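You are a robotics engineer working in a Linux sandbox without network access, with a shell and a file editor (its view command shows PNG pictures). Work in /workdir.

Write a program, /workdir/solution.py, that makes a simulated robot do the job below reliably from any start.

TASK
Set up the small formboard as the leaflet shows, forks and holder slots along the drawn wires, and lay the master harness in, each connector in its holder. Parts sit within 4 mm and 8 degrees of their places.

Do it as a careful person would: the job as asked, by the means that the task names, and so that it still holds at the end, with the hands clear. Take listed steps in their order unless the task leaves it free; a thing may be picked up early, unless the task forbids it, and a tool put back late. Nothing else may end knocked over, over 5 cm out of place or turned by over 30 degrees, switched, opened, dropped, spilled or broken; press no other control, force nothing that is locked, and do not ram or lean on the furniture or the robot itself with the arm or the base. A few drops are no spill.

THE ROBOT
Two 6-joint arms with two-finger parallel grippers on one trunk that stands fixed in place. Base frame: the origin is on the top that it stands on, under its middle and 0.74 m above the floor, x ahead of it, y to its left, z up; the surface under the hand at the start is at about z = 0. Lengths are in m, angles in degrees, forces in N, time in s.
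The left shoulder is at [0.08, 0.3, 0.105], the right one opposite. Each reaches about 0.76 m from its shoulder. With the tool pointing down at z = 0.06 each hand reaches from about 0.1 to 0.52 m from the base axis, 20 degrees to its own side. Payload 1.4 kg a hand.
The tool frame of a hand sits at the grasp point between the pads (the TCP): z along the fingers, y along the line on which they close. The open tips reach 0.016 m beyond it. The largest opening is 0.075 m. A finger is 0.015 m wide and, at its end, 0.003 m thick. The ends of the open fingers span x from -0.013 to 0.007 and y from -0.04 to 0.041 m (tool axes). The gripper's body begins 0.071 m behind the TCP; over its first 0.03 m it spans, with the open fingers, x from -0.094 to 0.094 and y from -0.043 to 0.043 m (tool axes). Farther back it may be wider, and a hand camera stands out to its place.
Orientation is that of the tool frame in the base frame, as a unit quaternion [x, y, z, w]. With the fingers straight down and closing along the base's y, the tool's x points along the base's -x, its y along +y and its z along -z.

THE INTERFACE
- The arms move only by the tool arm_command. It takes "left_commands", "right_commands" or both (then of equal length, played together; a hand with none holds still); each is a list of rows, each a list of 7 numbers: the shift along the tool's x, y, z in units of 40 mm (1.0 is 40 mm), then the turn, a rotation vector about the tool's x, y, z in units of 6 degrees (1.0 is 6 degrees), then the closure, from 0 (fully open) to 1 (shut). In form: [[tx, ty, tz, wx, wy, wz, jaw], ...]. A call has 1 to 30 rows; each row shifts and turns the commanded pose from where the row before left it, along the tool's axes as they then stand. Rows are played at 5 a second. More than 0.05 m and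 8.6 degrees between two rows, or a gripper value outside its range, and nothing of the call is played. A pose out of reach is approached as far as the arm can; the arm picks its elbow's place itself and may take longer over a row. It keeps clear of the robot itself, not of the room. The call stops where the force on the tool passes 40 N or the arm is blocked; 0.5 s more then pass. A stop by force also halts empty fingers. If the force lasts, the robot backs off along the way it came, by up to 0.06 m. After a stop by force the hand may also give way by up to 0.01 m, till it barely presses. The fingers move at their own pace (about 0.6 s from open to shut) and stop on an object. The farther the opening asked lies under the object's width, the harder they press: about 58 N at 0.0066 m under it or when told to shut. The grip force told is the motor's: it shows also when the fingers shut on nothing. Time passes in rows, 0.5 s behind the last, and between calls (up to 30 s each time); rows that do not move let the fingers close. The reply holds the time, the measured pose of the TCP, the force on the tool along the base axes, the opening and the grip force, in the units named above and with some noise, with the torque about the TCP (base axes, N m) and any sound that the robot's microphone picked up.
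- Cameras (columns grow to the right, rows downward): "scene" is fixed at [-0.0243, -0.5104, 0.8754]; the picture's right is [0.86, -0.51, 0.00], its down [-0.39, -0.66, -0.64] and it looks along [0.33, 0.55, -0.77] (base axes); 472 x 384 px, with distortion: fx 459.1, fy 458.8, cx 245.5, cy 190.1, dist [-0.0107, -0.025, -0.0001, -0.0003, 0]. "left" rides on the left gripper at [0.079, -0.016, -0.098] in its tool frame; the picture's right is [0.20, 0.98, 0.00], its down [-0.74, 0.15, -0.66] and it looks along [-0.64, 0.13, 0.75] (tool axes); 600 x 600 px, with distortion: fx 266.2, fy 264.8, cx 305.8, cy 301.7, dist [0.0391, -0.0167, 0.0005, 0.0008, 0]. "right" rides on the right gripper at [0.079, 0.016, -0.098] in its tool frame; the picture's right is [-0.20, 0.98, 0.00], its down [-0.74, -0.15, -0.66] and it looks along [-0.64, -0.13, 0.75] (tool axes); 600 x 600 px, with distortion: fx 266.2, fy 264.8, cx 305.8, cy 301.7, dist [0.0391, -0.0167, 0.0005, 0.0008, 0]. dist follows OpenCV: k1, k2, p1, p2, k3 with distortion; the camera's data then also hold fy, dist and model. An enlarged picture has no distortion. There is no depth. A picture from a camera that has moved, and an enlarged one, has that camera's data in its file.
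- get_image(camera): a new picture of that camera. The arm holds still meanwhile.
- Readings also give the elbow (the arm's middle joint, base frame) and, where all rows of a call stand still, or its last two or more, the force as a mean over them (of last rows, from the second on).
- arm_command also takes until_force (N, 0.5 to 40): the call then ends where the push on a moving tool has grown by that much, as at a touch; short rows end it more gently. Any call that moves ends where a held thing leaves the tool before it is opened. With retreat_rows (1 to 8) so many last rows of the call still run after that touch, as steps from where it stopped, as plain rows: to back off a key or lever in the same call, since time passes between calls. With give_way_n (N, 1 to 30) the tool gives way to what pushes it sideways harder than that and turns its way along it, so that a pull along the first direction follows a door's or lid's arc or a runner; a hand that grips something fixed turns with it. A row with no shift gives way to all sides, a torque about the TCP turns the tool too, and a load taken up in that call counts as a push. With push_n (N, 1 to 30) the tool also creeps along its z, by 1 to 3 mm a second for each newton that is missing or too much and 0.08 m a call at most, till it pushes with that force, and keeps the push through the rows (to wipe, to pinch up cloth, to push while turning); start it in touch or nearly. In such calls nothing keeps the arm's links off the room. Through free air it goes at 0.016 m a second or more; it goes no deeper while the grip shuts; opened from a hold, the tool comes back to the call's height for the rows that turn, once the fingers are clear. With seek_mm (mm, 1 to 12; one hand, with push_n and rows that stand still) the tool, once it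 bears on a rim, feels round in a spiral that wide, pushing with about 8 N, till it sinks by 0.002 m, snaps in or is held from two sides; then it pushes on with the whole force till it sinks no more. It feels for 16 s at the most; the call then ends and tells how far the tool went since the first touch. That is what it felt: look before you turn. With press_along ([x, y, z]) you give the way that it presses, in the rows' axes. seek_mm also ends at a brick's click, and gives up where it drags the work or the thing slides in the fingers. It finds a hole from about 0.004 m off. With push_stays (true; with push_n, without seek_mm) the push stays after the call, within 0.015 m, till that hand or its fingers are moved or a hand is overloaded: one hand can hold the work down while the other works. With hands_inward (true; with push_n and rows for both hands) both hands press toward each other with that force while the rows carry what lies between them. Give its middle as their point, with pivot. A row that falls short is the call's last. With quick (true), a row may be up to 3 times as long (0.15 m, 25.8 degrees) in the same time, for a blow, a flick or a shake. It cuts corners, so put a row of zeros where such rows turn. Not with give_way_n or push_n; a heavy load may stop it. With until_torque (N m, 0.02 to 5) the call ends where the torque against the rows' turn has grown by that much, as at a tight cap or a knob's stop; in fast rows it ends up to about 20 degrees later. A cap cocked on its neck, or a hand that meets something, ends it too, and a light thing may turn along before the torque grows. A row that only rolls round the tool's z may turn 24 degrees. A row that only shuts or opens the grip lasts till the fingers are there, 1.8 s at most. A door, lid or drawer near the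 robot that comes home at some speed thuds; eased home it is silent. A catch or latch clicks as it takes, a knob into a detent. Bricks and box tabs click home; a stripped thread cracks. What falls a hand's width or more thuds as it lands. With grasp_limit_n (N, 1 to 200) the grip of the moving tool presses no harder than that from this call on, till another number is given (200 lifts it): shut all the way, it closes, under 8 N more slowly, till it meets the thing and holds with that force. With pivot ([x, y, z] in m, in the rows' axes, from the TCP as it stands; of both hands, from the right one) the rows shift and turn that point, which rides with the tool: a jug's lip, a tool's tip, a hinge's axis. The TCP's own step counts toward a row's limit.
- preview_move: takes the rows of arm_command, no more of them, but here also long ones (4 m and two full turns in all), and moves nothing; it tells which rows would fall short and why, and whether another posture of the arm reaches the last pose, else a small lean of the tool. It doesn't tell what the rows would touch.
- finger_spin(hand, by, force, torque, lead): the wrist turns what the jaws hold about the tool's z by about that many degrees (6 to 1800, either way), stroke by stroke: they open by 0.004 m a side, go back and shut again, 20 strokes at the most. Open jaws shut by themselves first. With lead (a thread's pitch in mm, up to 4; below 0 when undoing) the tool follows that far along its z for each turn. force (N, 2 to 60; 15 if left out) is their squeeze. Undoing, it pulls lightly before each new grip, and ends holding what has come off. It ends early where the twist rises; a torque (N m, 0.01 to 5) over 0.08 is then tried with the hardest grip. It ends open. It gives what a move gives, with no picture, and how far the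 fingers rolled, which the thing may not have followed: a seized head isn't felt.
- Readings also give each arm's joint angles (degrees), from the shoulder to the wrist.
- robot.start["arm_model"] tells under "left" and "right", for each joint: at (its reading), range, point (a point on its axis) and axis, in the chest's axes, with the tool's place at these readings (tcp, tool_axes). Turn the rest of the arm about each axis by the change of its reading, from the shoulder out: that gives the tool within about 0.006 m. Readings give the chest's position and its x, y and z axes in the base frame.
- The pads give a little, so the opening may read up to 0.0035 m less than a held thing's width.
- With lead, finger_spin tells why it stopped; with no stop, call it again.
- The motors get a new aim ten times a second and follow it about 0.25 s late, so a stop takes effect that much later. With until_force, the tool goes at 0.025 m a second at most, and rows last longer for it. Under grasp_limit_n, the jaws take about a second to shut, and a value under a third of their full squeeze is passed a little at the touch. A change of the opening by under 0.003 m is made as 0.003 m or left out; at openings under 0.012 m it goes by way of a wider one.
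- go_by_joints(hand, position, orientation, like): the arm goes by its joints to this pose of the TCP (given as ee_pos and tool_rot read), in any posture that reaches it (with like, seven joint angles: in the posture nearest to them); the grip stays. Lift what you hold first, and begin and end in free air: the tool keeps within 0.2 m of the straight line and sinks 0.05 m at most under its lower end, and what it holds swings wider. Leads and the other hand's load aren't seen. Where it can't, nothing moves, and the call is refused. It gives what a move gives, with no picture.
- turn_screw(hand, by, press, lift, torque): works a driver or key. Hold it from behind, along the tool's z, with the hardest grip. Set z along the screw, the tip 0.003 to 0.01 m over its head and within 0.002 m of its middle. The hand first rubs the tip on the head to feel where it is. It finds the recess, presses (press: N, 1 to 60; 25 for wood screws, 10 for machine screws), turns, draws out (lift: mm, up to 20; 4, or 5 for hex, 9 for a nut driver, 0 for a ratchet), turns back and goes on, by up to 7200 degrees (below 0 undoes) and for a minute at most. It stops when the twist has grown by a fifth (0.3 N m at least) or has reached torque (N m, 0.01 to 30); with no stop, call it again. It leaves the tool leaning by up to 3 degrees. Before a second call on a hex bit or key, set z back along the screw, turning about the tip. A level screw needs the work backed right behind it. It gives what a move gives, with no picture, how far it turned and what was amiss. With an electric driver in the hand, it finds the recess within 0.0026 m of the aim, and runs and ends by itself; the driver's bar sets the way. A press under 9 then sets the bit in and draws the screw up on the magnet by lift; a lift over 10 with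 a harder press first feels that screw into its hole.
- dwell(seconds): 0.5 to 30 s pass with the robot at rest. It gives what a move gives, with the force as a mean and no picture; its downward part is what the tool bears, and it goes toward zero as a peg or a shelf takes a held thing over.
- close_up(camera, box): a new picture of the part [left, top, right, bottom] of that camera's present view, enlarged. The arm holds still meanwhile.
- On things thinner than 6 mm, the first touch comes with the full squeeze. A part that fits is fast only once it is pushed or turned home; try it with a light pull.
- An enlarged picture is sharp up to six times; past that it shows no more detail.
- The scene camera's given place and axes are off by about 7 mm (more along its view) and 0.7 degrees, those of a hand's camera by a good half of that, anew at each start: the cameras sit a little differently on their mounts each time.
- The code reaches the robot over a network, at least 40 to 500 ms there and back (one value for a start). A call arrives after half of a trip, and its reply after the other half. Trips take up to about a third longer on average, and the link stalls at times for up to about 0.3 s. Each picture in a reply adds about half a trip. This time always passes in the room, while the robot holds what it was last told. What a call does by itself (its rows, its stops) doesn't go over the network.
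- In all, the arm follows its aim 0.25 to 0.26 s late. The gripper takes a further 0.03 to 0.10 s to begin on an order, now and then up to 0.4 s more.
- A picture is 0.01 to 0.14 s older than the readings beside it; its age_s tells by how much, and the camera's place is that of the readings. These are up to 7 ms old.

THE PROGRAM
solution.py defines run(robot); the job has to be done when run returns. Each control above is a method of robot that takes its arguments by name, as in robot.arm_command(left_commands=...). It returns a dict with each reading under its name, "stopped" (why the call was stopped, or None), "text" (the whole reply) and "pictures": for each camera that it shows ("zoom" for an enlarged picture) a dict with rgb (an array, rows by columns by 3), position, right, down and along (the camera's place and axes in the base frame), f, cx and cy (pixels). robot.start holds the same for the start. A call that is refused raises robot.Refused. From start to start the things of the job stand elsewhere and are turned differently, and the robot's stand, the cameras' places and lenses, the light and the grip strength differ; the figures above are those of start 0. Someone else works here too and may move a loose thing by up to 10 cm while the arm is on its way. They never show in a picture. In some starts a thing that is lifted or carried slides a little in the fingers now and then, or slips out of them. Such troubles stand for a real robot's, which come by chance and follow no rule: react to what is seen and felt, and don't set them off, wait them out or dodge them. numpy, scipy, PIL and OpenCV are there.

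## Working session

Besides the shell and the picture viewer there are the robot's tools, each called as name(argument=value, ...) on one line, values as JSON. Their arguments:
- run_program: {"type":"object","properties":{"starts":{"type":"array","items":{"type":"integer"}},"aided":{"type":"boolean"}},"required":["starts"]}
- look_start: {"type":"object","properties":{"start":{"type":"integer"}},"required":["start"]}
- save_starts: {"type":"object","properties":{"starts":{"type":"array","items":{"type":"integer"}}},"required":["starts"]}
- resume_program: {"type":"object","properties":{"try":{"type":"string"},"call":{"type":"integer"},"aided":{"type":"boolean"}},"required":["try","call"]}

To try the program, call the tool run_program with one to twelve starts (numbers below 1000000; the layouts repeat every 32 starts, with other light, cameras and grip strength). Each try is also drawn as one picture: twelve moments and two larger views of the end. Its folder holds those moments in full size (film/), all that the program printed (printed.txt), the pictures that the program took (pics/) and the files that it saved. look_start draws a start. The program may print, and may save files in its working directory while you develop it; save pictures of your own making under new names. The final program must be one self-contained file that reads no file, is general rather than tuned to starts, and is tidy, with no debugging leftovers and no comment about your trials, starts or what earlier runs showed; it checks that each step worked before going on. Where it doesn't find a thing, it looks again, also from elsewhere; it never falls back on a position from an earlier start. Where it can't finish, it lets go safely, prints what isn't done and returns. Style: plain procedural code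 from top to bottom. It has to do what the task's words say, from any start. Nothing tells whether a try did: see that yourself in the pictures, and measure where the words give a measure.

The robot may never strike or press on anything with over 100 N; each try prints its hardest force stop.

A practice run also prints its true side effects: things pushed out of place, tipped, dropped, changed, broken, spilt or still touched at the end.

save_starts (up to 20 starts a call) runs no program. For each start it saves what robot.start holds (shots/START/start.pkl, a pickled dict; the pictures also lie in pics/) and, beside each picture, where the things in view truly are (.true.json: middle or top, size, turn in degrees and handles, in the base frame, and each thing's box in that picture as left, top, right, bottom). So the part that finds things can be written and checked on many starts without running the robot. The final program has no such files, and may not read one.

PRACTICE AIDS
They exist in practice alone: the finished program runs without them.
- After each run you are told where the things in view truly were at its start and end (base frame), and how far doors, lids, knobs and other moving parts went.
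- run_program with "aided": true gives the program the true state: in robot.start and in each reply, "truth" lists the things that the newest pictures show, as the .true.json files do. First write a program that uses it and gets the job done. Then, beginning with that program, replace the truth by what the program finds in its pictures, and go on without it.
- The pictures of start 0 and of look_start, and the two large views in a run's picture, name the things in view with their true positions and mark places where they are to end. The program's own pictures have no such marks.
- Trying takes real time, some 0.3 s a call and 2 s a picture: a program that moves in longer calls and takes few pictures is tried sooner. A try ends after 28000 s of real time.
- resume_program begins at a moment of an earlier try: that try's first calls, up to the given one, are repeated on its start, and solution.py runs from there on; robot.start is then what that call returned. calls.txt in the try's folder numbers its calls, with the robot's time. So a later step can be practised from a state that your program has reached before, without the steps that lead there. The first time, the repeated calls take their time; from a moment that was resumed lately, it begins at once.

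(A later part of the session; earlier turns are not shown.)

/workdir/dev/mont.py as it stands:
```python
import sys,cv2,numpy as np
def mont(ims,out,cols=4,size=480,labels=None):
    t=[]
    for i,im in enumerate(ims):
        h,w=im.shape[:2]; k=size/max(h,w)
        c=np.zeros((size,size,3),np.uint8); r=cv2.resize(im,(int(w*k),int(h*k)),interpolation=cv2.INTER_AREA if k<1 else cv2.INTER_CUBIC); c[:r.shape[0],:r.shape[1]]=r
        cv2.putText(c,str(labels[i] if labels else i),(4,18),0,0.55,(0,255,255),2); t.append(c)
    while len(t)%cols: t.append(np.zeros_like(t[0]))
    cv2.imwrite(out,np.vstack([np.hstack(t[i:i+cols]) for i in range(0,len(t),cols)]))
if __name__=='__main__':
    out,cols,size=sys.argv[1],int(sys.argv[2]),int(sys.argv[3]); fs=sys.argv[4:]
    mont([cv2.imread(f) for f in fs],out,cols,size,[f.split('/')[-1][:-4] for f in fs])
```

```bash
cd /workdir/dev; cat src/06_clear.py src/07_move.py | grep -v '# DEV$'
```

```text
# ---------------------------------------------------------------- keeping clear

ROBOT_BOXES = [box(np.eye(4), (-50, -50, 0), (50, 50, 42)), box(np.eye(4), (-36, -36, 0), (36, 36, 90)),
               box(shift(z=0.07) @ turn(Y, -20 * DEG), (-26, -26, 0), (26, 26, 700))]
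GUARDED = [box(base, (-x, -y, -150), (x, y, top - 105))
           for base in ARM_BASE.values() for x, y, top in ((28, 104, 41), (22, 40, 143))]
TABLE = box(np.eye(4), (-2000, -2000, -100), (2000, 2000, 0))
PALM_BALLS = np.array([ball for y in (-34, -11, 11, 34) for ball in ball_row((-86, y, -77), (-2, y, -77), 15, 17)]
                      + ball_row((-44, 0, -105), (-44, 0, -175), 35, 20) + [(-84, 0, -100, 24)]
                      + ball_row((-10, 0, -122), (65, 0, -117), 14, 12)) * MM
LINK_BALLS = [np.array(rows) * MM for rows in (
    ball_row((0, 0, 110), (0, 0, 264), 48, 40),
    ball_row((-30, 0, 50), (0, 0, 252), 46, 40),
    ball_row((0, 0, 0), (0, 0, 74), 42, 40) + ball_row((-30, 0, 35), (-70, 0, 72), 46, 30))]
OWN_BOXES = [[box(np.eye(4), (-34, -40, -33), (34, 40, 90)), box(np.eye(4), (-42, -42, 90), (42, 42, 264))],
             [box(np.eye(4), (-55, -36, 0), (30, 36, 215))]]


def hand_balls(arm, tools, opening, load=None):
    """The balls of a hand and its load at each pose of the tool: their centres, their radii and which are fingers."""
    cube = np.array(list(itertools.product((-6, 6), (-6, 6), (-20, -7)))) * MM
    camera = np.column_stack([carry(arm.mount, cube), np.full(8, 6.5 * MM)])
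    balls = np.vstack([FINGER_BALLS, FINGER_BALLS * [1, -1, 1, 1], PALM_BALLS, camera]
                      + ([] if load is None else [load]))
    spreading = np.pad(np.repeat([0.5, -0.5], len(FINGER_BALLS)), (0, len(balls) - 2 * len(FINGER_BALLS)))
    apart = tools[:, :3, 1] * np.reshape(opening, (-1, 1))
    return carry(tools, balls[:, :3]) + spreading[:, None] * apart[:, None], balls[:, 3], spreading != 0


def guard_clearance(arm, joints, opening):
    """For each posture, how far the hand stays outside the zone that the robot itself keeps it out of."""
    centres, radii, is_finger = hand_balls(arm, tool_pose(arm.side, joints, NO_ERRORS), opening)
    return box_clearance(centres, radii + np.where(is_finger, 19, 13) * MM, GUARDED)


def arm_clearance(arm, joints, obstacles, opening, load=None):
    """For each posture, how far the arm and what it carries (balls) stay from the boxes and from itself."""
    links = link_poses(arm.side, joints, arm.errors)
    centres, radii, is_finger = hand_balls(arm, links[3], opening, load)
    clearance = box_clearance(centres, radii, obstacles)
    limbs = np.concatenate([carry(link, balls[:, :3]) for link, balls in zip(links, LINK_BALLS)], -2)
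    others = [obstacle for obstacle in obstacles if getattr(obstacle, "side", None) != arm.side]
    clearance = np.minimum(clearance, box_clearance(limbs, np.vstack(LINK_BALLS)[:, 3], others))
    outer = ~is_finger | (np.arange(len(radii)) % 8 == 0)
    for link, boxes in zip(links, OWN_BOXES):
        clearance = np.minimum(clearance, box_clearance(carry(inverse(link), centres[:, outer]), radii[outer], boxes))
    return clearance


def base_boxes(arm):
    """An arm's foot plate, its column, and the room in which its shoulder turns."""
    base = ARM_BASE[arm.side] @ shift(*arm.errors[BASE_TWIST][:2], -0.105)
    boxes = [box(base, (-39, -103, 0), (39, 103, 6)), box(base, (-36, -36, 0), (36, 36, 72)),
             box(base, (-46, -50, 72), (56, 50, 145))]
    for obstacle in boxes:
        obstacle.side = arm.side
    return boxes


def arm_boxes(arm, joints):
    upper, fore, wrist, tool = link_poses(arm.side, joints, arm.errors)
    return [box(upper, (-55, -55, 0), (55, 55, 315)), box(fore, (-85, -50, -40), (50, 50, 300)),
            box(wrist, (-115, -50, -40), (50, 50, 120)), box(tool, (-105, -75, -170), (15, 75, 25)),
            box(tool, (0, -40, -140), (110, 40, -85))]


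def plate_boxes(job):
    return [box(pose, (-half[0], -half[1], -top), (*half, 0))
            for pose, half, top in ((job.board, BOARD_HALF, BOARD_TOP), (job.block, BLOCK_HALF, BLOCK_TOP))
            if pose is not None]


def leaflet_boxes(job):
    """The leaflet and its stand; as long as it isn't found, all the room where it may be."""
    if job.leaflet is None:
        return [box(shift(0.48) @ turn(Y, 90 * DEG - LEAFLET_SLOPE), (0, -300, 0), (200, 600, 310))]
    half = LEAFLET_WIDTH / 2 + 3
    return [box(job.leaflet @ turn(X, LEAFLET_SLOPE), (-half, 0, -25), (half, LEAFLET_HEIGHT + 8, 3)),
            box(job.leaflet, (-half, 0, 0), (half, LEAFLET_DEPTH + 3, 7)),
            box(job.leaflet, (-half + 20, 120, 0), (half - 20, LEAFLET_DEPTH + 3, 220))]


def room_boxes(job):
    """What lies beyond the table, in whose middle the board is: crates, a pillar and the next bench."""
    middle = shift(0.3, 0.2) if job.board is None else shift(*job.board[:2, 3])
    return [box(middle, (420, -2000, 0), (900, 2000, 900)), box(middle, (295, -2000, 0), (900, -645, 900)),
            box(middle, (-900, -2000, 0), (900, -920, 900))]


def standing_boxes(job, arm, once_parked=False):
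    """What stands tall around an arm: the leaflet and the rest of the robot."""
    other = job.arms["left" if arm.side == "right" else "right"]
    return (ROBOT_BOXES + base_boxes(arm)[:2] + base_boxes(other) + leaflet_boxes(job)
            + arm_boxes(other, PARKED[other.side] if once_parked else other.joints))


def thing_boxes(things):
    return [box(thing.pose, low, high) for thing in things for low, high in KINDS[thing.kind].boxes]


def others_than(job, thing):
    return [other for other in job.things if other is not thing]


def obstacles_for(job, arm, thing=None):
    """All that an arm has to keep clear of while it handles a thing, with the other arm parked."""
    fixed = [TABLE] + room_boxes(job) + standing_boxes(job, arm, True) + plate_boxes(job)
    return fixed + thing_boxes(others_than(job, thing))


def airspace_for(job, arm):
    """Obstacles for travel: the hand also keeps above anything that could stand on the table."""
    floor = box(np.eye(4), (-2000, -2000, -100), (2000, 2000, 64 if arm.calibrated else 82))
    tall = [thing for thing in job.things if thing.pose[2, 3] > 0.018]
    return [floor] + room_boxes(job) + standing_boxes(job, arm) + thing_boxes(tall)


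# ---------------------------------------------------------------- moving

TRAVEL_MARGIN = 5 * MM


def play(job, arm, rows, **options):
    """Play rows (twists of the tool) with the arm's present opening; return why it stopped, if it did."""
    closure = float(np.clip(1 - arm.opening / FULL_OPENING, 0, 1)) if arm.load is None else 1.0
    rows = [[*(row[:3] / 0.04).tolist(), *(row[3:] / (6 * DEG)).tolist(), closure] for row in np.array(rows)]
    for first in range(0, len(rows), 30):
        job.reply = job.robot.arm_command(**{arm.side + "_commands": rows[first:first + 30]}, **options)
        arm.joints = solve_joints(arm.side, read_tool(job.reply, arm.side), NO_ERRORS)
        if job.reply["stopped"]:
            return job.reply["stopped"]
    return None


def rows_through(arm, postures, speed):
    """Rows that lead along a dense list of postures, at a share of the top speed and with soft ends.

    A nearly stretched arm starts to swing when it is hurried, so it goes slowly.
    """
    poses = tool_pose(arm.side, postures, NO_ERRORS)
    distance, angle = pose_gap(poses[:-1], poses[1:])
    effort = np.max([distance / 0.04, angle / (7 * DEG), np.abs(np.diff(postures, axis=0)).max(1) / (10 * DEG)], 0)
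    speeds = np.minimum(speed, np.interp(postures[1:, 2], [28 * DEG, 50 * DEG], [0.22, 1.0]))
    progress = np.concatenate([[0], np.cumsum(effort / speeds + 1e-9)])
    count = int(np.ceil(progress[-1] + 1.0))
    pace = np.cumsum(np.minimum(1, np.minimum(np.arange(count) + 1, count - np.arange(count)) / 2))
    stops = np.concatenate([[0], pace / pace[-1] * progress[-1]])
    joints = np.column_stack([np.interp(stops, progress, column) for column in postures.T])
    poses = tool_pose(arm.side, joints, NO_ERRORS)
    return list(to_twist(inverse(poses[:-1]) @ poses[1:]))


def joint_line(*postures):
    legs = [np.linspace(a, b, int(np.abs(b - a).max() / (2 * DEG)) + 2)[1:] for a, b in zip(postures, postures[1:])]
    return np.vstack([postures[0]] + legs)


def straight_line(arm, goal, start=None):
    """The postures that take the tool straight to a pose."""
    start = tool_of(arm) if start is None else start
    twist = to_twist(inverse(start) @ goal)
    count = int(max(length(twist[:3]) / (4 * MM), length(twist[3:]) / (2 * DEG))) + 2
    return joints_for(arm, start @ from_twist(np.outer(np.linspace(0, 1, count), twist)))


def follow(job, arm, poses, speed=0.35, **options):
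    """Take the tool along straight lines through poses; return why it stopped, if it did."""
    path = np.vstack([arm.joints] + [straight_line(arm, goal, start)[1:] for start, goal in zip([None, *poses], poses)])
    if joint_room(path).min() < -3 * DEG:
        return "out of reach"
    return play(job, arm, rows_through(arm, path, speed) + [np.zeros(6)], **options)


def settle(job, arm, goal, tolerance=0.7 * MM):
    """Make up for what the soft joints have left between the tool and its goal; return what is left."""
    for _ in range(3):
        distance, angle = pose_gap(tool_of(arm), goal)
        is_bearing = job.reply[arm.side + "_force"][2] > 7 and tool_of(arm)[2, 3] > goal[2, 3]
        if distance + 0.04 * angle < tolerance + 0.3 * MM or is_bearing or follow(job, arm, [goal]):
            break
    return pose_gap(tool_of(arm), goal)[0]


def load_balls(arm):
    if arm.load is None:
        return None
    balls = KINDS[arm.load.kind].balls
    return np.column_stack([carry(arm.load.in_hand, balls[:, :3]), balls[:, 3]])


def find_path(job, arm, goal, obstacles):
    """Postures from the present one to the goal that keep clear, or come no nearer than the ends are."""
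    def clearance(postures):
        opening = max(arm.opening, job.reply[arm.side + "_width"])
        return arm_clearance(arm, postures, obstacles, opening, load_balls(arm))

    def is_free(*corners):
        path = joint_line(*corners)
        from_start, from_goal = np.abs(path - arm.joints).max(1), np.abs(path - goal).max(1)
        needed = np.minimum(TRAVEL_MARGIN, np.minimum(ends[0] + 0.03 * from_start, ends[1] + 0.03 * from_goal) - MM)
        return all(np.all(clearance(path[part]) >= needed[part]) for part in (np.s_[2::4], np.s_[:]))

    def raised(joints):
        return [np.clip(joints + np.array([0, -lift, -lift * fold, lift * (1 + fold) / 2, 0, 0]) * DEG,
                        JOINTS_LOW, JOINTS_HIGH) for lift, fold in ((8, 0), (10, 1), (22, 0), (8, 3), (40, -0.4))]

    ends = clearance(np.array([arm.joints, goal]))
    if is_free(arm.joints, goal):
        return joint_line(arm.joints, goal)
    starts = [joints for joints in raised(arm.joints) if is_free(arm.joints, joints)] + [arm.joints]
    goals = [joints for joints in raised(goal) if is_free(joints, goal)] + [goal]
    for first, last in itertools.product(starts, goals):
        if is_free(first, last):
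            return joint_line(arm.joints, first, last, goal)
    for attempt in range(300):
        first, last = starts[job.random.integers(len(starts))], goals[job.random.integers(len(goals))]
        between = (first + last) / 2 + job.random.normal(0, (15 + attempt / 6) * DEG, 6)
        between = np.clip(between, JOINTS_LOW, JOINTS_HIGH)
        if 95 * DEG < between[1:4].sum() < 235 * DEG and is_free(first, between, last):
            return joint_line(arm.joints, first, between, last, goal)
    return None


def travel(job, arm, goal):
    """Go to a posture through free air; return whether the arm got there."""
    path = find_path(job, arm, goal, airspace_for(job, arm)) if joint_room(goal) > -3 * DEG else None
    if path is None:
        return False
    stopped = play(job, arm, rows_through(arm, path, 1.0 if arm.load is None else 0.7) + [np.zeros(6)] * 2)
    return not stopped and pose_gap(tool_of(arm), tool_of(arm, goal))[0] < 0.015


def set_opening(job, arm, opening, **options):
    arm.opening = opening
    play(job, arm, [np.zeros(6)] * 3, **options)
    return job.reply[arm.side + "_width"]


def park(job, arm):
    return np.abs(arm.joints - PARKED[arm.side]).max() < 5 * DEG or travel(job, arm, PARKED[arm.side])


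def use_arm(job, arm):
    """Make room for an arm by parking the other one; return whether that worked."""
    return all(park(job, other) for other in job.arms.values() if other is not arm)


# ---------------------------------------------------------------- choosing viewpoints

def viewpoints(job, arm, point, distances=(0.16, 0.3), count=1500):
    """Free postures from which the camera sees a point clear of the fingers, with the ways to the camera."""
    draw = job.random.uniform
    rays = unit(np.column_stack([draw(-0.45, 0.45, count), draw(-0.85, -0.3, count), np.ones(count)]))
    bearing = np.arctan2(*(point - ARM_BASE[arm.side][:3, 3])[1::-1])
    tools = (turn(Z, bearing + draw(-115, 115, count) * DEG) @ turn(Y, draw(120, 205, count) * DEG)
             @ turn(X, draw(-35, 35, count) * DEG))
    aims = carry(mount_of(arm), rays * draw(*distances, count)[:, None])
    tools[:, :3, 3] = point - np.einsum("nij,nj->ni", tools[:, :3, :3], aims)
    joints = joints_for(arm, tools)
    eyes = (tools @ mount_of(arm))[:, :3, 3]
    keep = (joint_room(joints) > 2 * DEG) & (unit(eyes - point)[:, 2] > 0.5)
    keep &= ~sight_blocked(eyes, point + 0.01 * UP, standing_boxes(job, arm))
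    joints, eyes = joints[keep], eyes[keep]
    keep = arm_clearance(arm, joints, airspace_for(job, arm), arm.opening, load_balls(arm)) > TRAVEL_MARGIN + 3 * MM
    return joints[keep], eyes[keep] - point


def joint_travel(arm, joints):
    return np.abs((joints - arm.joints) * [2, 2, 2, 1, 1, 1]).max(-1)


def go_to_best(job, arm, postures, costs):
    """Travel to the cheapest posture that can be reached; return its index, or None."""
    for index in np.argsort(costs)[:4]:
        if travel(job, arm, postures[index]):
            return index
    return None
```

run_program(starts=[210,211,212,213,214,215,216,217])

```text
start 210: the program ran to its end; ended at 1561 s after 744 calls; force stops 0; side effects: none; picture: runs/028_start210/film.png
truly, at the start (base frame, m): routing fork middle [0.132, -0.087, 0.027], turned 102.0 degrees; routing fork middle [0.374, -0.423, 0.027], turned 45.0 degrees; routing fork middle [0.167, -0.269, 0.027], turned 32.0 degrees; routing fork middle [0.425, -0.412, 0.007], turned 138.0 degrees; routing fork middle [0.625, -0.199, 0.027], turned -26.0 degrees; connector holder middle [0.481, -0.424, 0.02], turned 43.0 degrees; connector holder middle [0.374, -0.181, 0.017], turned -92.0 degrees; connector holder middle [0.225, -0.431, 0.02], turned 52.0 degrees; connector holder middle [0.61, -0.315, 0.02], turned -71.0 degrees; connector holder middle [0.559, -0.23, 0.02], turned -102.0 degrees; master harness middle [0.355, 0.455, 0.009], turned -164.0 degrees; leaflet middle [0.629, 0.05, 0.133], turned -90.0 degrees; fixture block middle [0.35, -0.285, 0.011], turned -90.0 degrees
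truly, at the end (base frame, m): routing fork middle [0.33, -0.062, 0.039], turned 90.0 degrees; routing fork middle [0.4, -0.058, 0.039], turned -90.0 degrees; routing fork middle [0.33, 0.085, 0.039], turned 89.0 degrees; routing fork middle [0.368, 0.12, 0.039], turned 179.0 degrees; routing fork middle [0.26, 0.105, 0.039], turned -90.0 degrees; routing fork middle [0.33, 0.02, 0.039], turned -90.0 degrees; corner post middle [0.386, -0.024, 0.039], turned 90.0 degrees; corner post middle [0.274, 0.064, 0.039], turned -180.0 degrees; connector holder middle [0.33, -0.11, 0.032], turned -90.0 degrees; connector holder middle [0.41, 0.12, 0.032], turned 0.0 degrees; connector holder middle [0.4, -0.105, 0.032], turned -90.0 degrees; master harness middle [0.337, 0.05, 0.045], turned -90.0 degrees; fixture block middle [0.35, -0.285, 0.011], turned -90.0 degrees
The fork couldn't be grasped; looking for it again.
The fork couldn't be grasped; looking for it again.
The formboard is set up and the harness is laid in.

start 211: the program ran to its end; ended at 1693 s after 784 calls; force stops 0; side effects: none; picture: runs/028_start211/film.png
truly, at the start (base frame, m): routing fork middle [0.174, 0.128, 0.027], turned -9.0 degrees; routing fork middle [0.483, 0.008, 0.027], turned 154.0 degrees; routing fork middle [0.393, -0.271, 0.007], turned 48.0 degrees; routing fork middle [0.535, -0.078, 0.027], turned -1.0 degrees; routing fork middle [0.344, -0.259, 0.007], turned 89.0 degrees; routing fork middle [0.167, -0.147, 0.012], turned 83.0 degrees; routing fork middle [0.038, -0.15, 0.027], turned -90.0 degrees; corner post middle [0.594, -0.126, 0.027], turned 71.0 degrees; corner post middle [0.49, -0.282, 0.027], turned 24.0 degrees; connector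 holder middle [0.126, -0.107, 0.02], turned -90.0 degrees; connector holder middle [0.288, -0.329, 0.02], turned 173.0 degrees; connector holder middle [0.12, 0.013, 0.02], turned 165.0 degrees; connector holder middle [0.488, 0.118, 0.02], turned -11.0 degrees; connector holder middle [0.577, -0.193, 0.02], turned -140.0 degrees; master harness middle [0.376, 0.632, 0.009], turned 142.0 degrees; fixture block middle [0.35, -0.135, 0.011], turned -90.0 degrees
truly, at the end (base frame, m): routing fork middle [0.33, 0.315, 0.039], turned 90.0 degrees; routing fork middle [0.33, 0.235, 0.039], turned 90.0 degrees; routing fork middle [0.26, 0.255, 0.039], turned -90.0 degrees; routing fork middle [0.33, 0.17, 0.039], turned 90.0 degrees; routing fork middle [0.368, 0.27, 0.039], turned 0.0 degrees; routing fork middle [0.4, 0.092, 0.039], turned -90.0 degrees; routing fork middle [0.33, 0.088, 0.039], turned 90.0 degrees; corner post middle [0.274, 0.214, 0.039], turned 90.0 degrees; corner post middle [0.386, 0.126, 0.039], turned -1.0 degrees; connector holder middle [0.33, 0.36, 0.032], turned 90.0 degrees; connector holder middle [0.33, 0.04, 0.032], turned -90.0 degrees; connector holder middle [0.41, 0.27, 0.032], turned 0.0 degrees; connector holder middle [0.26, 0.305, 0.032], turned 90.0 degrees; connector holder middle [0.4, 0.045, 0.032], turned -90.0 degrees; master harness middle [0.336, 0.199, 0.045], turned -90.0 degrees; fixture block middle [0.35, -0.135, 0.011], turned -90.0 degrees
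The orange holder has slipped out of the fingers; looking for it again.
The formboard is set up and the harness is laid in.

start 212: the program ran to its end; ended at 1592 s after 743 calls; force stops 0; side effects: none; picture: runs/028_start212/film.png
truly, at the start (base frame, m): routing fork middle [0.093, 0.117, 0.027], turned 57.0 degrees; routing fork middle [0.286, -0.019, 0.024], turned 0.0 degrees; routing fork middle [0.311, -0.333, 0.027], turned -57.0 degrees; routing fork middle [0.126, 0.0, 0.027], turned 81.0 degrees; routing fork middle [0.166, 0.018, 0.027], turned 21.0 degrees; routing fork middle [0.146, 0.122, 0.027], turned -90.0 degrees; corner post middle [0.075, -0.065, 0.027], turned -72.0 degrees; corner post middle [0.08, -0.03, 0.027], turned 90.0 degrees; connector holder middle [0.123, -0.186, 0.02], turned 85.0 degrees; connector holder middle [0.334, -0.264, 0.02], turned -141.0 degrees; connector holder middle [0.48, 0.054, 0.02], turned -74.0 degrees; connector holder middle [0.404, -0.289, 0.02], turned -141.0 degrees; connector holder middle [0.542, -0.199, 0.02], turned -161.0 degrees; master harness middle [0.383, 0.62, 0.009], turned 136.0 degrees; fixture block middle [0.35, -0.135, 0.011], turned -90.0 degrees; leaflet middle [0.624, 0.19, 0.133], turned -87.0 degrees
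truly, at the end (base frame, m): routing fork middle [0.368, 0.27, 0.039], turned -180.0 degrees; routing fork middle [0.26, 0.255, 0.039], turned 91.0 degrees; routing fork middle [0.33, 0.088, 0.039], turned 90.0 degrees; routing fork middle [0.33, 0.315, 0.039], turned 90.0 degrees; routing fork middle [0.33, 0.235, 0.039], turned 90.0 degrees; routing fork middle [0.4, 0.092, 0.039], turned 90.0 degrees; routing fork middle [0.33, 0.17, 0.039], turned -90.0 degrees; corner post middle [0.386, 0.126, 0.039], turned 90.0 degrees; connector holder middle [0.33, 0.36, 0.032], turned 90.0 degrees; connector holder middle [0.33, 0.04, 0.032], turned -90.0 degrees; connector holder middle [0.41, 0.27, 0.032], turned 0.0 degrees; connector holder middle [0.26, 0.305, 0.032], turned 90.0 degrees; connector holder middle [0.4, 0.045, 0.032], turned -90.0 degrees; master harness middle [0.336, 0.198, 0.045], turned -90.0 degrees; fixture block middle [0.35, -0.135, 0.011], turned -90.0 degrees
The formboard is set up and the harness is laid in.

start 213: the program ran to its end; ended at 1500 s after 763 calls; force stops 0; side effects: none; picture: runs/028_start213/film.png
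truly, at the start (base frame, m): routing fork middle [0.301, -0.031, 0.027], turned 169.0 degrees; routing fork middle [0.342, -0.012, 0.027], turned -100.0 degrees; routing fork middle [0.158, -0.17, 0.027], turned 11.0 degrees; routing fork middle [0.286, -0.284, 0.027], turned 8.0 degrees; routing fork middle [0.102, 0.013, 0.027], turned 86.0 degrees; routing fork middle [0.175, 0.017, 0.027], turned -41.0 degrees; routing fork middle [0.089, -0.079, 0.027], turned 78.0 degrees; corner post middle [0.495, 0.026, 0.027], turned 145.0 degrees; corner post middle [0.536, -0.158, 0.027], turned 19.0 degrees; connector holder middle [0.133, 0.131, 0.02], turned 141.0 degrees; connector holder middle [0.464, -0.256, 0.017], turned -160.0 degrees; connector holder middle [0.492, 0.093, 0.02], turned -154.0 degrees; connector holder middle [0.365, -0.253, 0.017], turned -84.0 degrees; master harness middle [0.42, 0.536, 0.009], turned 4.0 degrees; fixture block middle [0.35, -0.135, 0.011], turned -90.0 degrees; leaflet middle [0.629, 0.126, 0.133], turned -90.0 degrees
truly, at the end (base frame, m): routing fork middle [0.26, 0.255, 0.039], turned -90.0 degrees; routing fork middle [0.4, 0.092, 0.039], turned -90.0 degrees; routing fork middle [0.33, 0.17, 0.039], turned 90.0 degrees; routing fork middle [0.33, 0.088, 0.039], turned 90.0 degrees; routing fork middle [0.33, 0.315, 0.039], turned 90.0 degrees; routing fork middle [0.368, 0.27, 0.039], turned 0.0 degrees; routing fork middle [0.33, 0.235, 0.039], turned 90.0 degrees; corner post middle [0.274, 0.214, 0.039], turned -180.0 degrees; corner post middle [0.386, 0.126, 0.039], turned 0.0 degrees; connector holder middle [0.33, 0.36, 0.032], turned 90.0 degrees; connector holder middle [0.33, 0.04, 0.032], turned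 -90.0 degrees; connector holder middle [0.41, 0.27, 0.032], turned 0.0 degrees; connector holder middle [0.26, 0.305, 0.032], turned 90.0 degrees; connector holder middle [0.4, 0.045, 0.032], turned -90.0 degrees; master harness middle [0.338, 0.201, 0.045], turned -90.0 degrees; fixture block middle [0.35, -0.135, 0.011], turned -90.0 degrees
The green holder isn't seen where it was; looking for it again.
The formboard is set up and the harness is laid in.

start 214: the program ran to its end; ended at 1797 s after 812 calls; force stops 0; side effects: none; picture: runs/028_start214/film.png
truly, at the start (base frame, m): routing fork middle [0.158, -0.134, 0.027], turned 9.0 degrees; routing fork middle [0.142, -0.25, 0.027], turned 43.0 degrees; routing fork middle [0.376, -0.37, 0.027], turned -53.0 degrees; routing fork middle [0.252, -0.36, 0.007], turned 98.0 degrees; routing fork middle [0.453, -0.118, 0.027], turned 1.0 degrees; routing fork middle [0.167, -0.012, 0.027], turned 65.0 degrees; routing fork middle [0.194, -0.369, 0.027], turned 14.0 degrees; corner post middle [0.386, -0.122, 0.027], turned 66.0 degrees; corner post middle [0.228, -0.372, 0.027], turned -98.0 degrees; connector holder middle [0.505, -0.351, 0.019], turned -61.0 degrees; connector holder middle [0.489, -0.058, 0.02], turned -54.0 degrees; connector holder middle [0.101, -0.116, 0.02], turned -83.0 degrees; connector holder middle [0.346, -0.422, 0.02], turned -67.0 degrees; connector holder middle [0.619, -0.181, 0.02], turned 50.0 degrees; master harness middle [0.382, 0.486, 0.009], turned -23.0 degrees; fixture block middle [0.35, -0.235, 0.011], turned -90.0 degrees
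truly, at the end (base frame, m): routing fork middle [0.33, 0.07, 0.039], turned 90.0 degrees; routing fork middle [0.26, 0.155, 0.039], turned 90.0 degrees; routing fork middle [0.33, -0.012, 0.039], turned 90.0 degrees; routing fork middle [0.368, 0.17, 0.039], turned -180.0 degrees; routing fork middle [0.33, 0.135, 0.039], turned 90.0 degrees; routing fork middle [0.33, 0.215, 0.039], turned -90.0 degrees; routing fork middle [0.4, -0.008, 0.039], turned 90.0 degrees; corner post middle [0.274, 0.114, 0.039], turned 0.0 degrees; corner post middle [0.386, 0.026, 0.039], turned 0.0 degrees; connector holder middle [0.33, 0.26, 0.032], turned 90.0 degrees; connector holder middle [0.33, -0.06, 0.032], turned -90.0 degrees; connector holder middle [0.41, 0.17, 0.032], turned 0.0 degrees; connector holder middle [0.26, 0.205, 0.032], turned 90.0 degrees; connector holder middle [0.4, -0.055, 0.032], turned -90.0 degrees; master harness middle [0.337, 0.099, 0.045], turned -90.0 degrees; fixture block middle [0.35, -0.235, 0.011], turned -90.0 degrees
The fork didn't go in.
The green holder has slipped out of the fingers; looking for it again.
The formboard is set up and the harness is laid in.

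start 215: the program ran to its end; ended at 1415 s after 713 calls; force stops 0; side effects: none; picture: runs/028_start215/film.png
truly, at the start (base frame, m): routing fork middle [0.435, 0.031, 0.027], turned 161.0 degrees; routing fork middle [0.32, -0.285, 0.027], turned 120.0 degrees; routing fork middle [0.375, -0.258, 0.027], turned -26.0 degrees; routing fork middle [0.217, -0.014, 0.027], turned 104.0 degrees; routing fork middle [0.07, -0.171, 0.027], turned -122.0 degrees; routing fork middle [0.047, 0.171, 0.027], turned 146.0 degrees; corner post middle [0.102, -0.038, 0.027], turned -81.0 degrees; corner post middle [0.367, -0.331, 0.027], turned -121.0 degrees; connector holder middle [0.426, 0.171, 0.02], turned -113.0 degrees; connector holder middle [0.466, -0.088, 0.02], turned -62.0 degrees; connector holder middle [0.231, -0.294, 0.02], turned -98.0 degrees; connector holder middle [0.398, -0.029, 0.016], turned -174.0 degrees; connector holder middle [0.489, -0.191, 0.02], turned 34.0 degrees; master harness middle [0.201, 0.548, 0.009], turned -10.0 degrees; fixture block middle [0.3, -0.135, 0.011], turned -90.0 degrees; leaflet middle [0.59, 0.168, 0.133], turned -90.0 degrees
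truly, at the end (base frame, m): routing fork middle [0.28, 0.235, 0.039], turned 89.0 degrees; routing fork middle [0.28, 0.088, 0.039], turned -90.0 degrees; routing fork middle [0.35, 0.092, 0.039], turned -90.0 degrees; routing fork middle [0.28, 0.17, 0.039], turned 90.0 degrees; routing fork middle [0.28, 0.315, 0.039], turned -90.0 degrees; routing fork middle [0.21, 0.255, 0.039], turned -90.0 degrees; routing fork middle [0.318, 0.27, 0.039], turned -180.0 degrees; corner post middle [0.224, 0.214, 0.039], turned 1.0 degrees; corner post middle [0.336, 0.126, 0.039], turned -90.0 degrees; connector holder middle [0.28, 0.36, 0.032], turned 90.0 degrees; connector holder middle [0.28, 0.04, 0.032], turned -90.0 degrees; connector holder middle [0.36, 0.27, 0.032], turned -1.0 degrees; connector holder middle [0.21, 0.305, 0.032], turned 91.0 degrees; connector holder middle [0.35, 0.045, 0.032], turned -90.0 degrees; master harness middle [0.286, 0.2, 0.045], turned -90.0 degrees; fixture block middle [0.3, -0.135, 0.011], turned -90.0 degrees
The yellow holder couldn't be grasped; looking for it again.
The formboard is set up and the harness is laid in.

start 216: the program ran to its end; ended at 1463 s after 667 calls; force stops 0; side effects: none; picture: runs/028_start216/film.png
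truly, at the start (base frame, m): routing fork middle [0.345, -0.032, 0.019], turned 90.0 degrees; routing fork middle [0.122, 0.052, 0.027], turned 24.0 degrees; routing fork middle [0.115, -0.2, 0.027], turned 36.0 degrees; routing fork middle [0.166, 0.061, 0.027], turned -159.0 degrees; routing fork middle [0.545, -0.123, 0.027], turned -12.0 degrees; routing fork middle [0.527, -0.166, 0.027], turned -116.0 degrees; routing fork middle [0.471, 0.183, 0.027], turned 134.0 degrees; corner post middle [0.572, -0.061, 0.027], turned -2.0 degrees; corner post middle [0.292, -0.29, 0.027], turned 40.0 degrees; connector holder middle [0.279, -0.025, 0.019], turned 177.0 degrees; connector holder middle [0.476, 0.047, 0.02], turned 13.0 degrees; connector holder middle [0.178, -0.132, 0.019], turned 166.0 degrees; connector holder middle [0.464, -0.025, 0.018], turned -147.0 degrees; connector holder middle [0.394, -0.293, 0.02], turned 116.0 degrees; master harness middle [0.446, 0.592, 0.009], turned -18.0 degrees; fixture block middle [0.35, -0.135, 0.011], turned -90.0 degrees
truly, at the end (base frame, m): routing fork middle [0.368, 0.27, 0.039], turned -180.0 degrees; routing fork middle [0.33, 0.235, 0.039], turned 90.0 degrees; routing fork middle [0.26, 0.255, 0.039], turned 90.0 degrees; routing fork middle [0.33, 0.315, 0.039], turned 90.0 degrees; routing fork middle [0.4, 0.092, 0.039], turned 90.0 degrees; routing fork middle [0.33, 0.088, 0.039], turned -90.0 degrees; routing fork middle [0.33, 0.17, 0.039], turned 90.0 degrees; corner post middle [0.386, 0.126, 0.039], turned 90.0 degrees; connector holder middle [0.33, 0.36, 0.032], turned 90.0 degrees; connector holder middle [0.33, 0.04, 0.032], turned -90.0 degrees; connector holder middle [0.41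, 0.27, 0.032], turned 0.0 degrees; connector holder middle [0.26, 0.305, 0.032], turned 90.0 degrees; connector holder middle [0.4, 0.045, 0.032], turned -90.0 degrees; master harness middle [0.337, 0.2, 0.045], turned -90.0 degrees; fixture block middle [0.35, -0.135, 0.011], turned -90.0 degrees
The fork didn't go in.
The formboard is set up and the harness is laid in.

start 217: the program ran to its end; ended at 1635 s after 829 calls; force stops 0; side effects: none; picture: runs/028_start217/film.png
truly, at the start (base frame, m): routing fork middle [0.129, -0.044, 0.027], turned 45.0 degrees; routing fork middle [0.13, -0.195, 0.027], turned 24.0 degrees; routing fork middle [0.23, -0.278, 0.027], turned -140.0 degrees; routing fork middle [0.328, -0.3, 0.027], turned 142.0 degrees; routing fork middle [0.537, -0.015, 0.027], turned -4.0 degrees; routing fork middle [0.102, -0.089, 0.027], turned 173.0 degrees; routing fork middle [0.52, -0.205, 0.027], turned 92.0 degrees; corner post middle [0.562, -0.062, 0.027], turned 61.0 degrees; corner post middle [0.275, -0.264, 0.027], turned 9.0 degrees; connector holder middle [0.478, 0.221, 0.02], turned -47.0 degrees; connector holder middle [0.242, -0.024, 0.02], turned 169.0 degrees; connector holder middle [0.465, -0.269, 0.02], turned -30.0 degrees; connector holder middle [0.361, -0.031, 0.017], turned -86.0 degrees; connector holder middle [0.482, 0.104, 0.02], turned -111.0 degrees; master harness middle [0.305, 0.585, 0.009], turned 163.0 degrees; fixture block middle [0.35, -0.135, 0.011], turned -90.0 degrees
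truly, at the end (base frame, m): routing fork middle [0.33, 0.235, 0.039], turned 90.0 degrees; routing fork middle [0.33, 0.088, 0.039], turned -90.0 degrees; routing fork middle [0.4, 0.092, 0.039], turned -90.0 degrees; routing fork middle [0.33, 0.17, 0.039], turned -90.0 degrees; routing fork middle [0.368, 0.27, 0.039], turned 0.0 degrees; routing fork middle [0.33, 0.315, 0.039], turned -90.0 degrees; routing fork middle [0.26, 0.255, 0.039], turned 90.0 degrees; corner post middle [0.386, 0.126, 0.039], turned 90.0 degrees; corner post middle [0.274, 0.214, 0.039], turned 0.0 degrees; connector holder middle [0.33, 0.36, 0.032], turned 90.0 degrees; connector holder middle [0.33, 0.04, 0.032], turned -90.0 degrees; connector holder middle [0.41, 0.27, 0.032], turned 0.0 degrees; connector holder middle [0.26, 0.305, 0.032], turned 90.0 degrees; connector holder middle [0.4, 0.045, 0.032], turned -90.0 degrees; master harness middle [0.335, 0.2, 0.045], turned -90.0 degrees; fixture block middle [0.35, -0.135, 0.011], turned -90.0 degrees
The formboard is set up and the harness is laid in.
```

```bash
cd /workdir/dev; cat lastpics.py; ls ../runs/028_start210 ../runs/028_start210/film; python3 lastpics.py 3 028_start210 028_start212 028_start216 2>&1 | tail -3
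```

```text
import sys,glob,cv2,os
sys.path.insert(0,'/workdir/dev')
from mont import mont
ims=[];labels=[]
N=int(sys.argv[1])
for run in sys.argv[2:]:
    fs=sorted(glob.glob(f'/workdir/runs/{run}/pics/*_zoom.png'),key=lambda f:int(os.path.basename(f).split('_')[0]))
    for f in fs[-N:]: ims.append(cv2.imread(f)); labels.append(run+' '+os.path.basename(f)[:4])
mont(ims,'/workdir/dev/v/m.png',N,1500//N if N>2 else 600,labels)
../runs/028_start210:
calls.txt
film
film.png
pics
printed.txt
solution.py

../runs/028_start210/film:
00_0s.png
01_49s.png
02_98s.png
03_149s.png
04_221s.png
05_382s.png
06_528s.png
07_806s.png
08_942s.png
09_1119s.png
10_1381s.png
11_1561s.png
```

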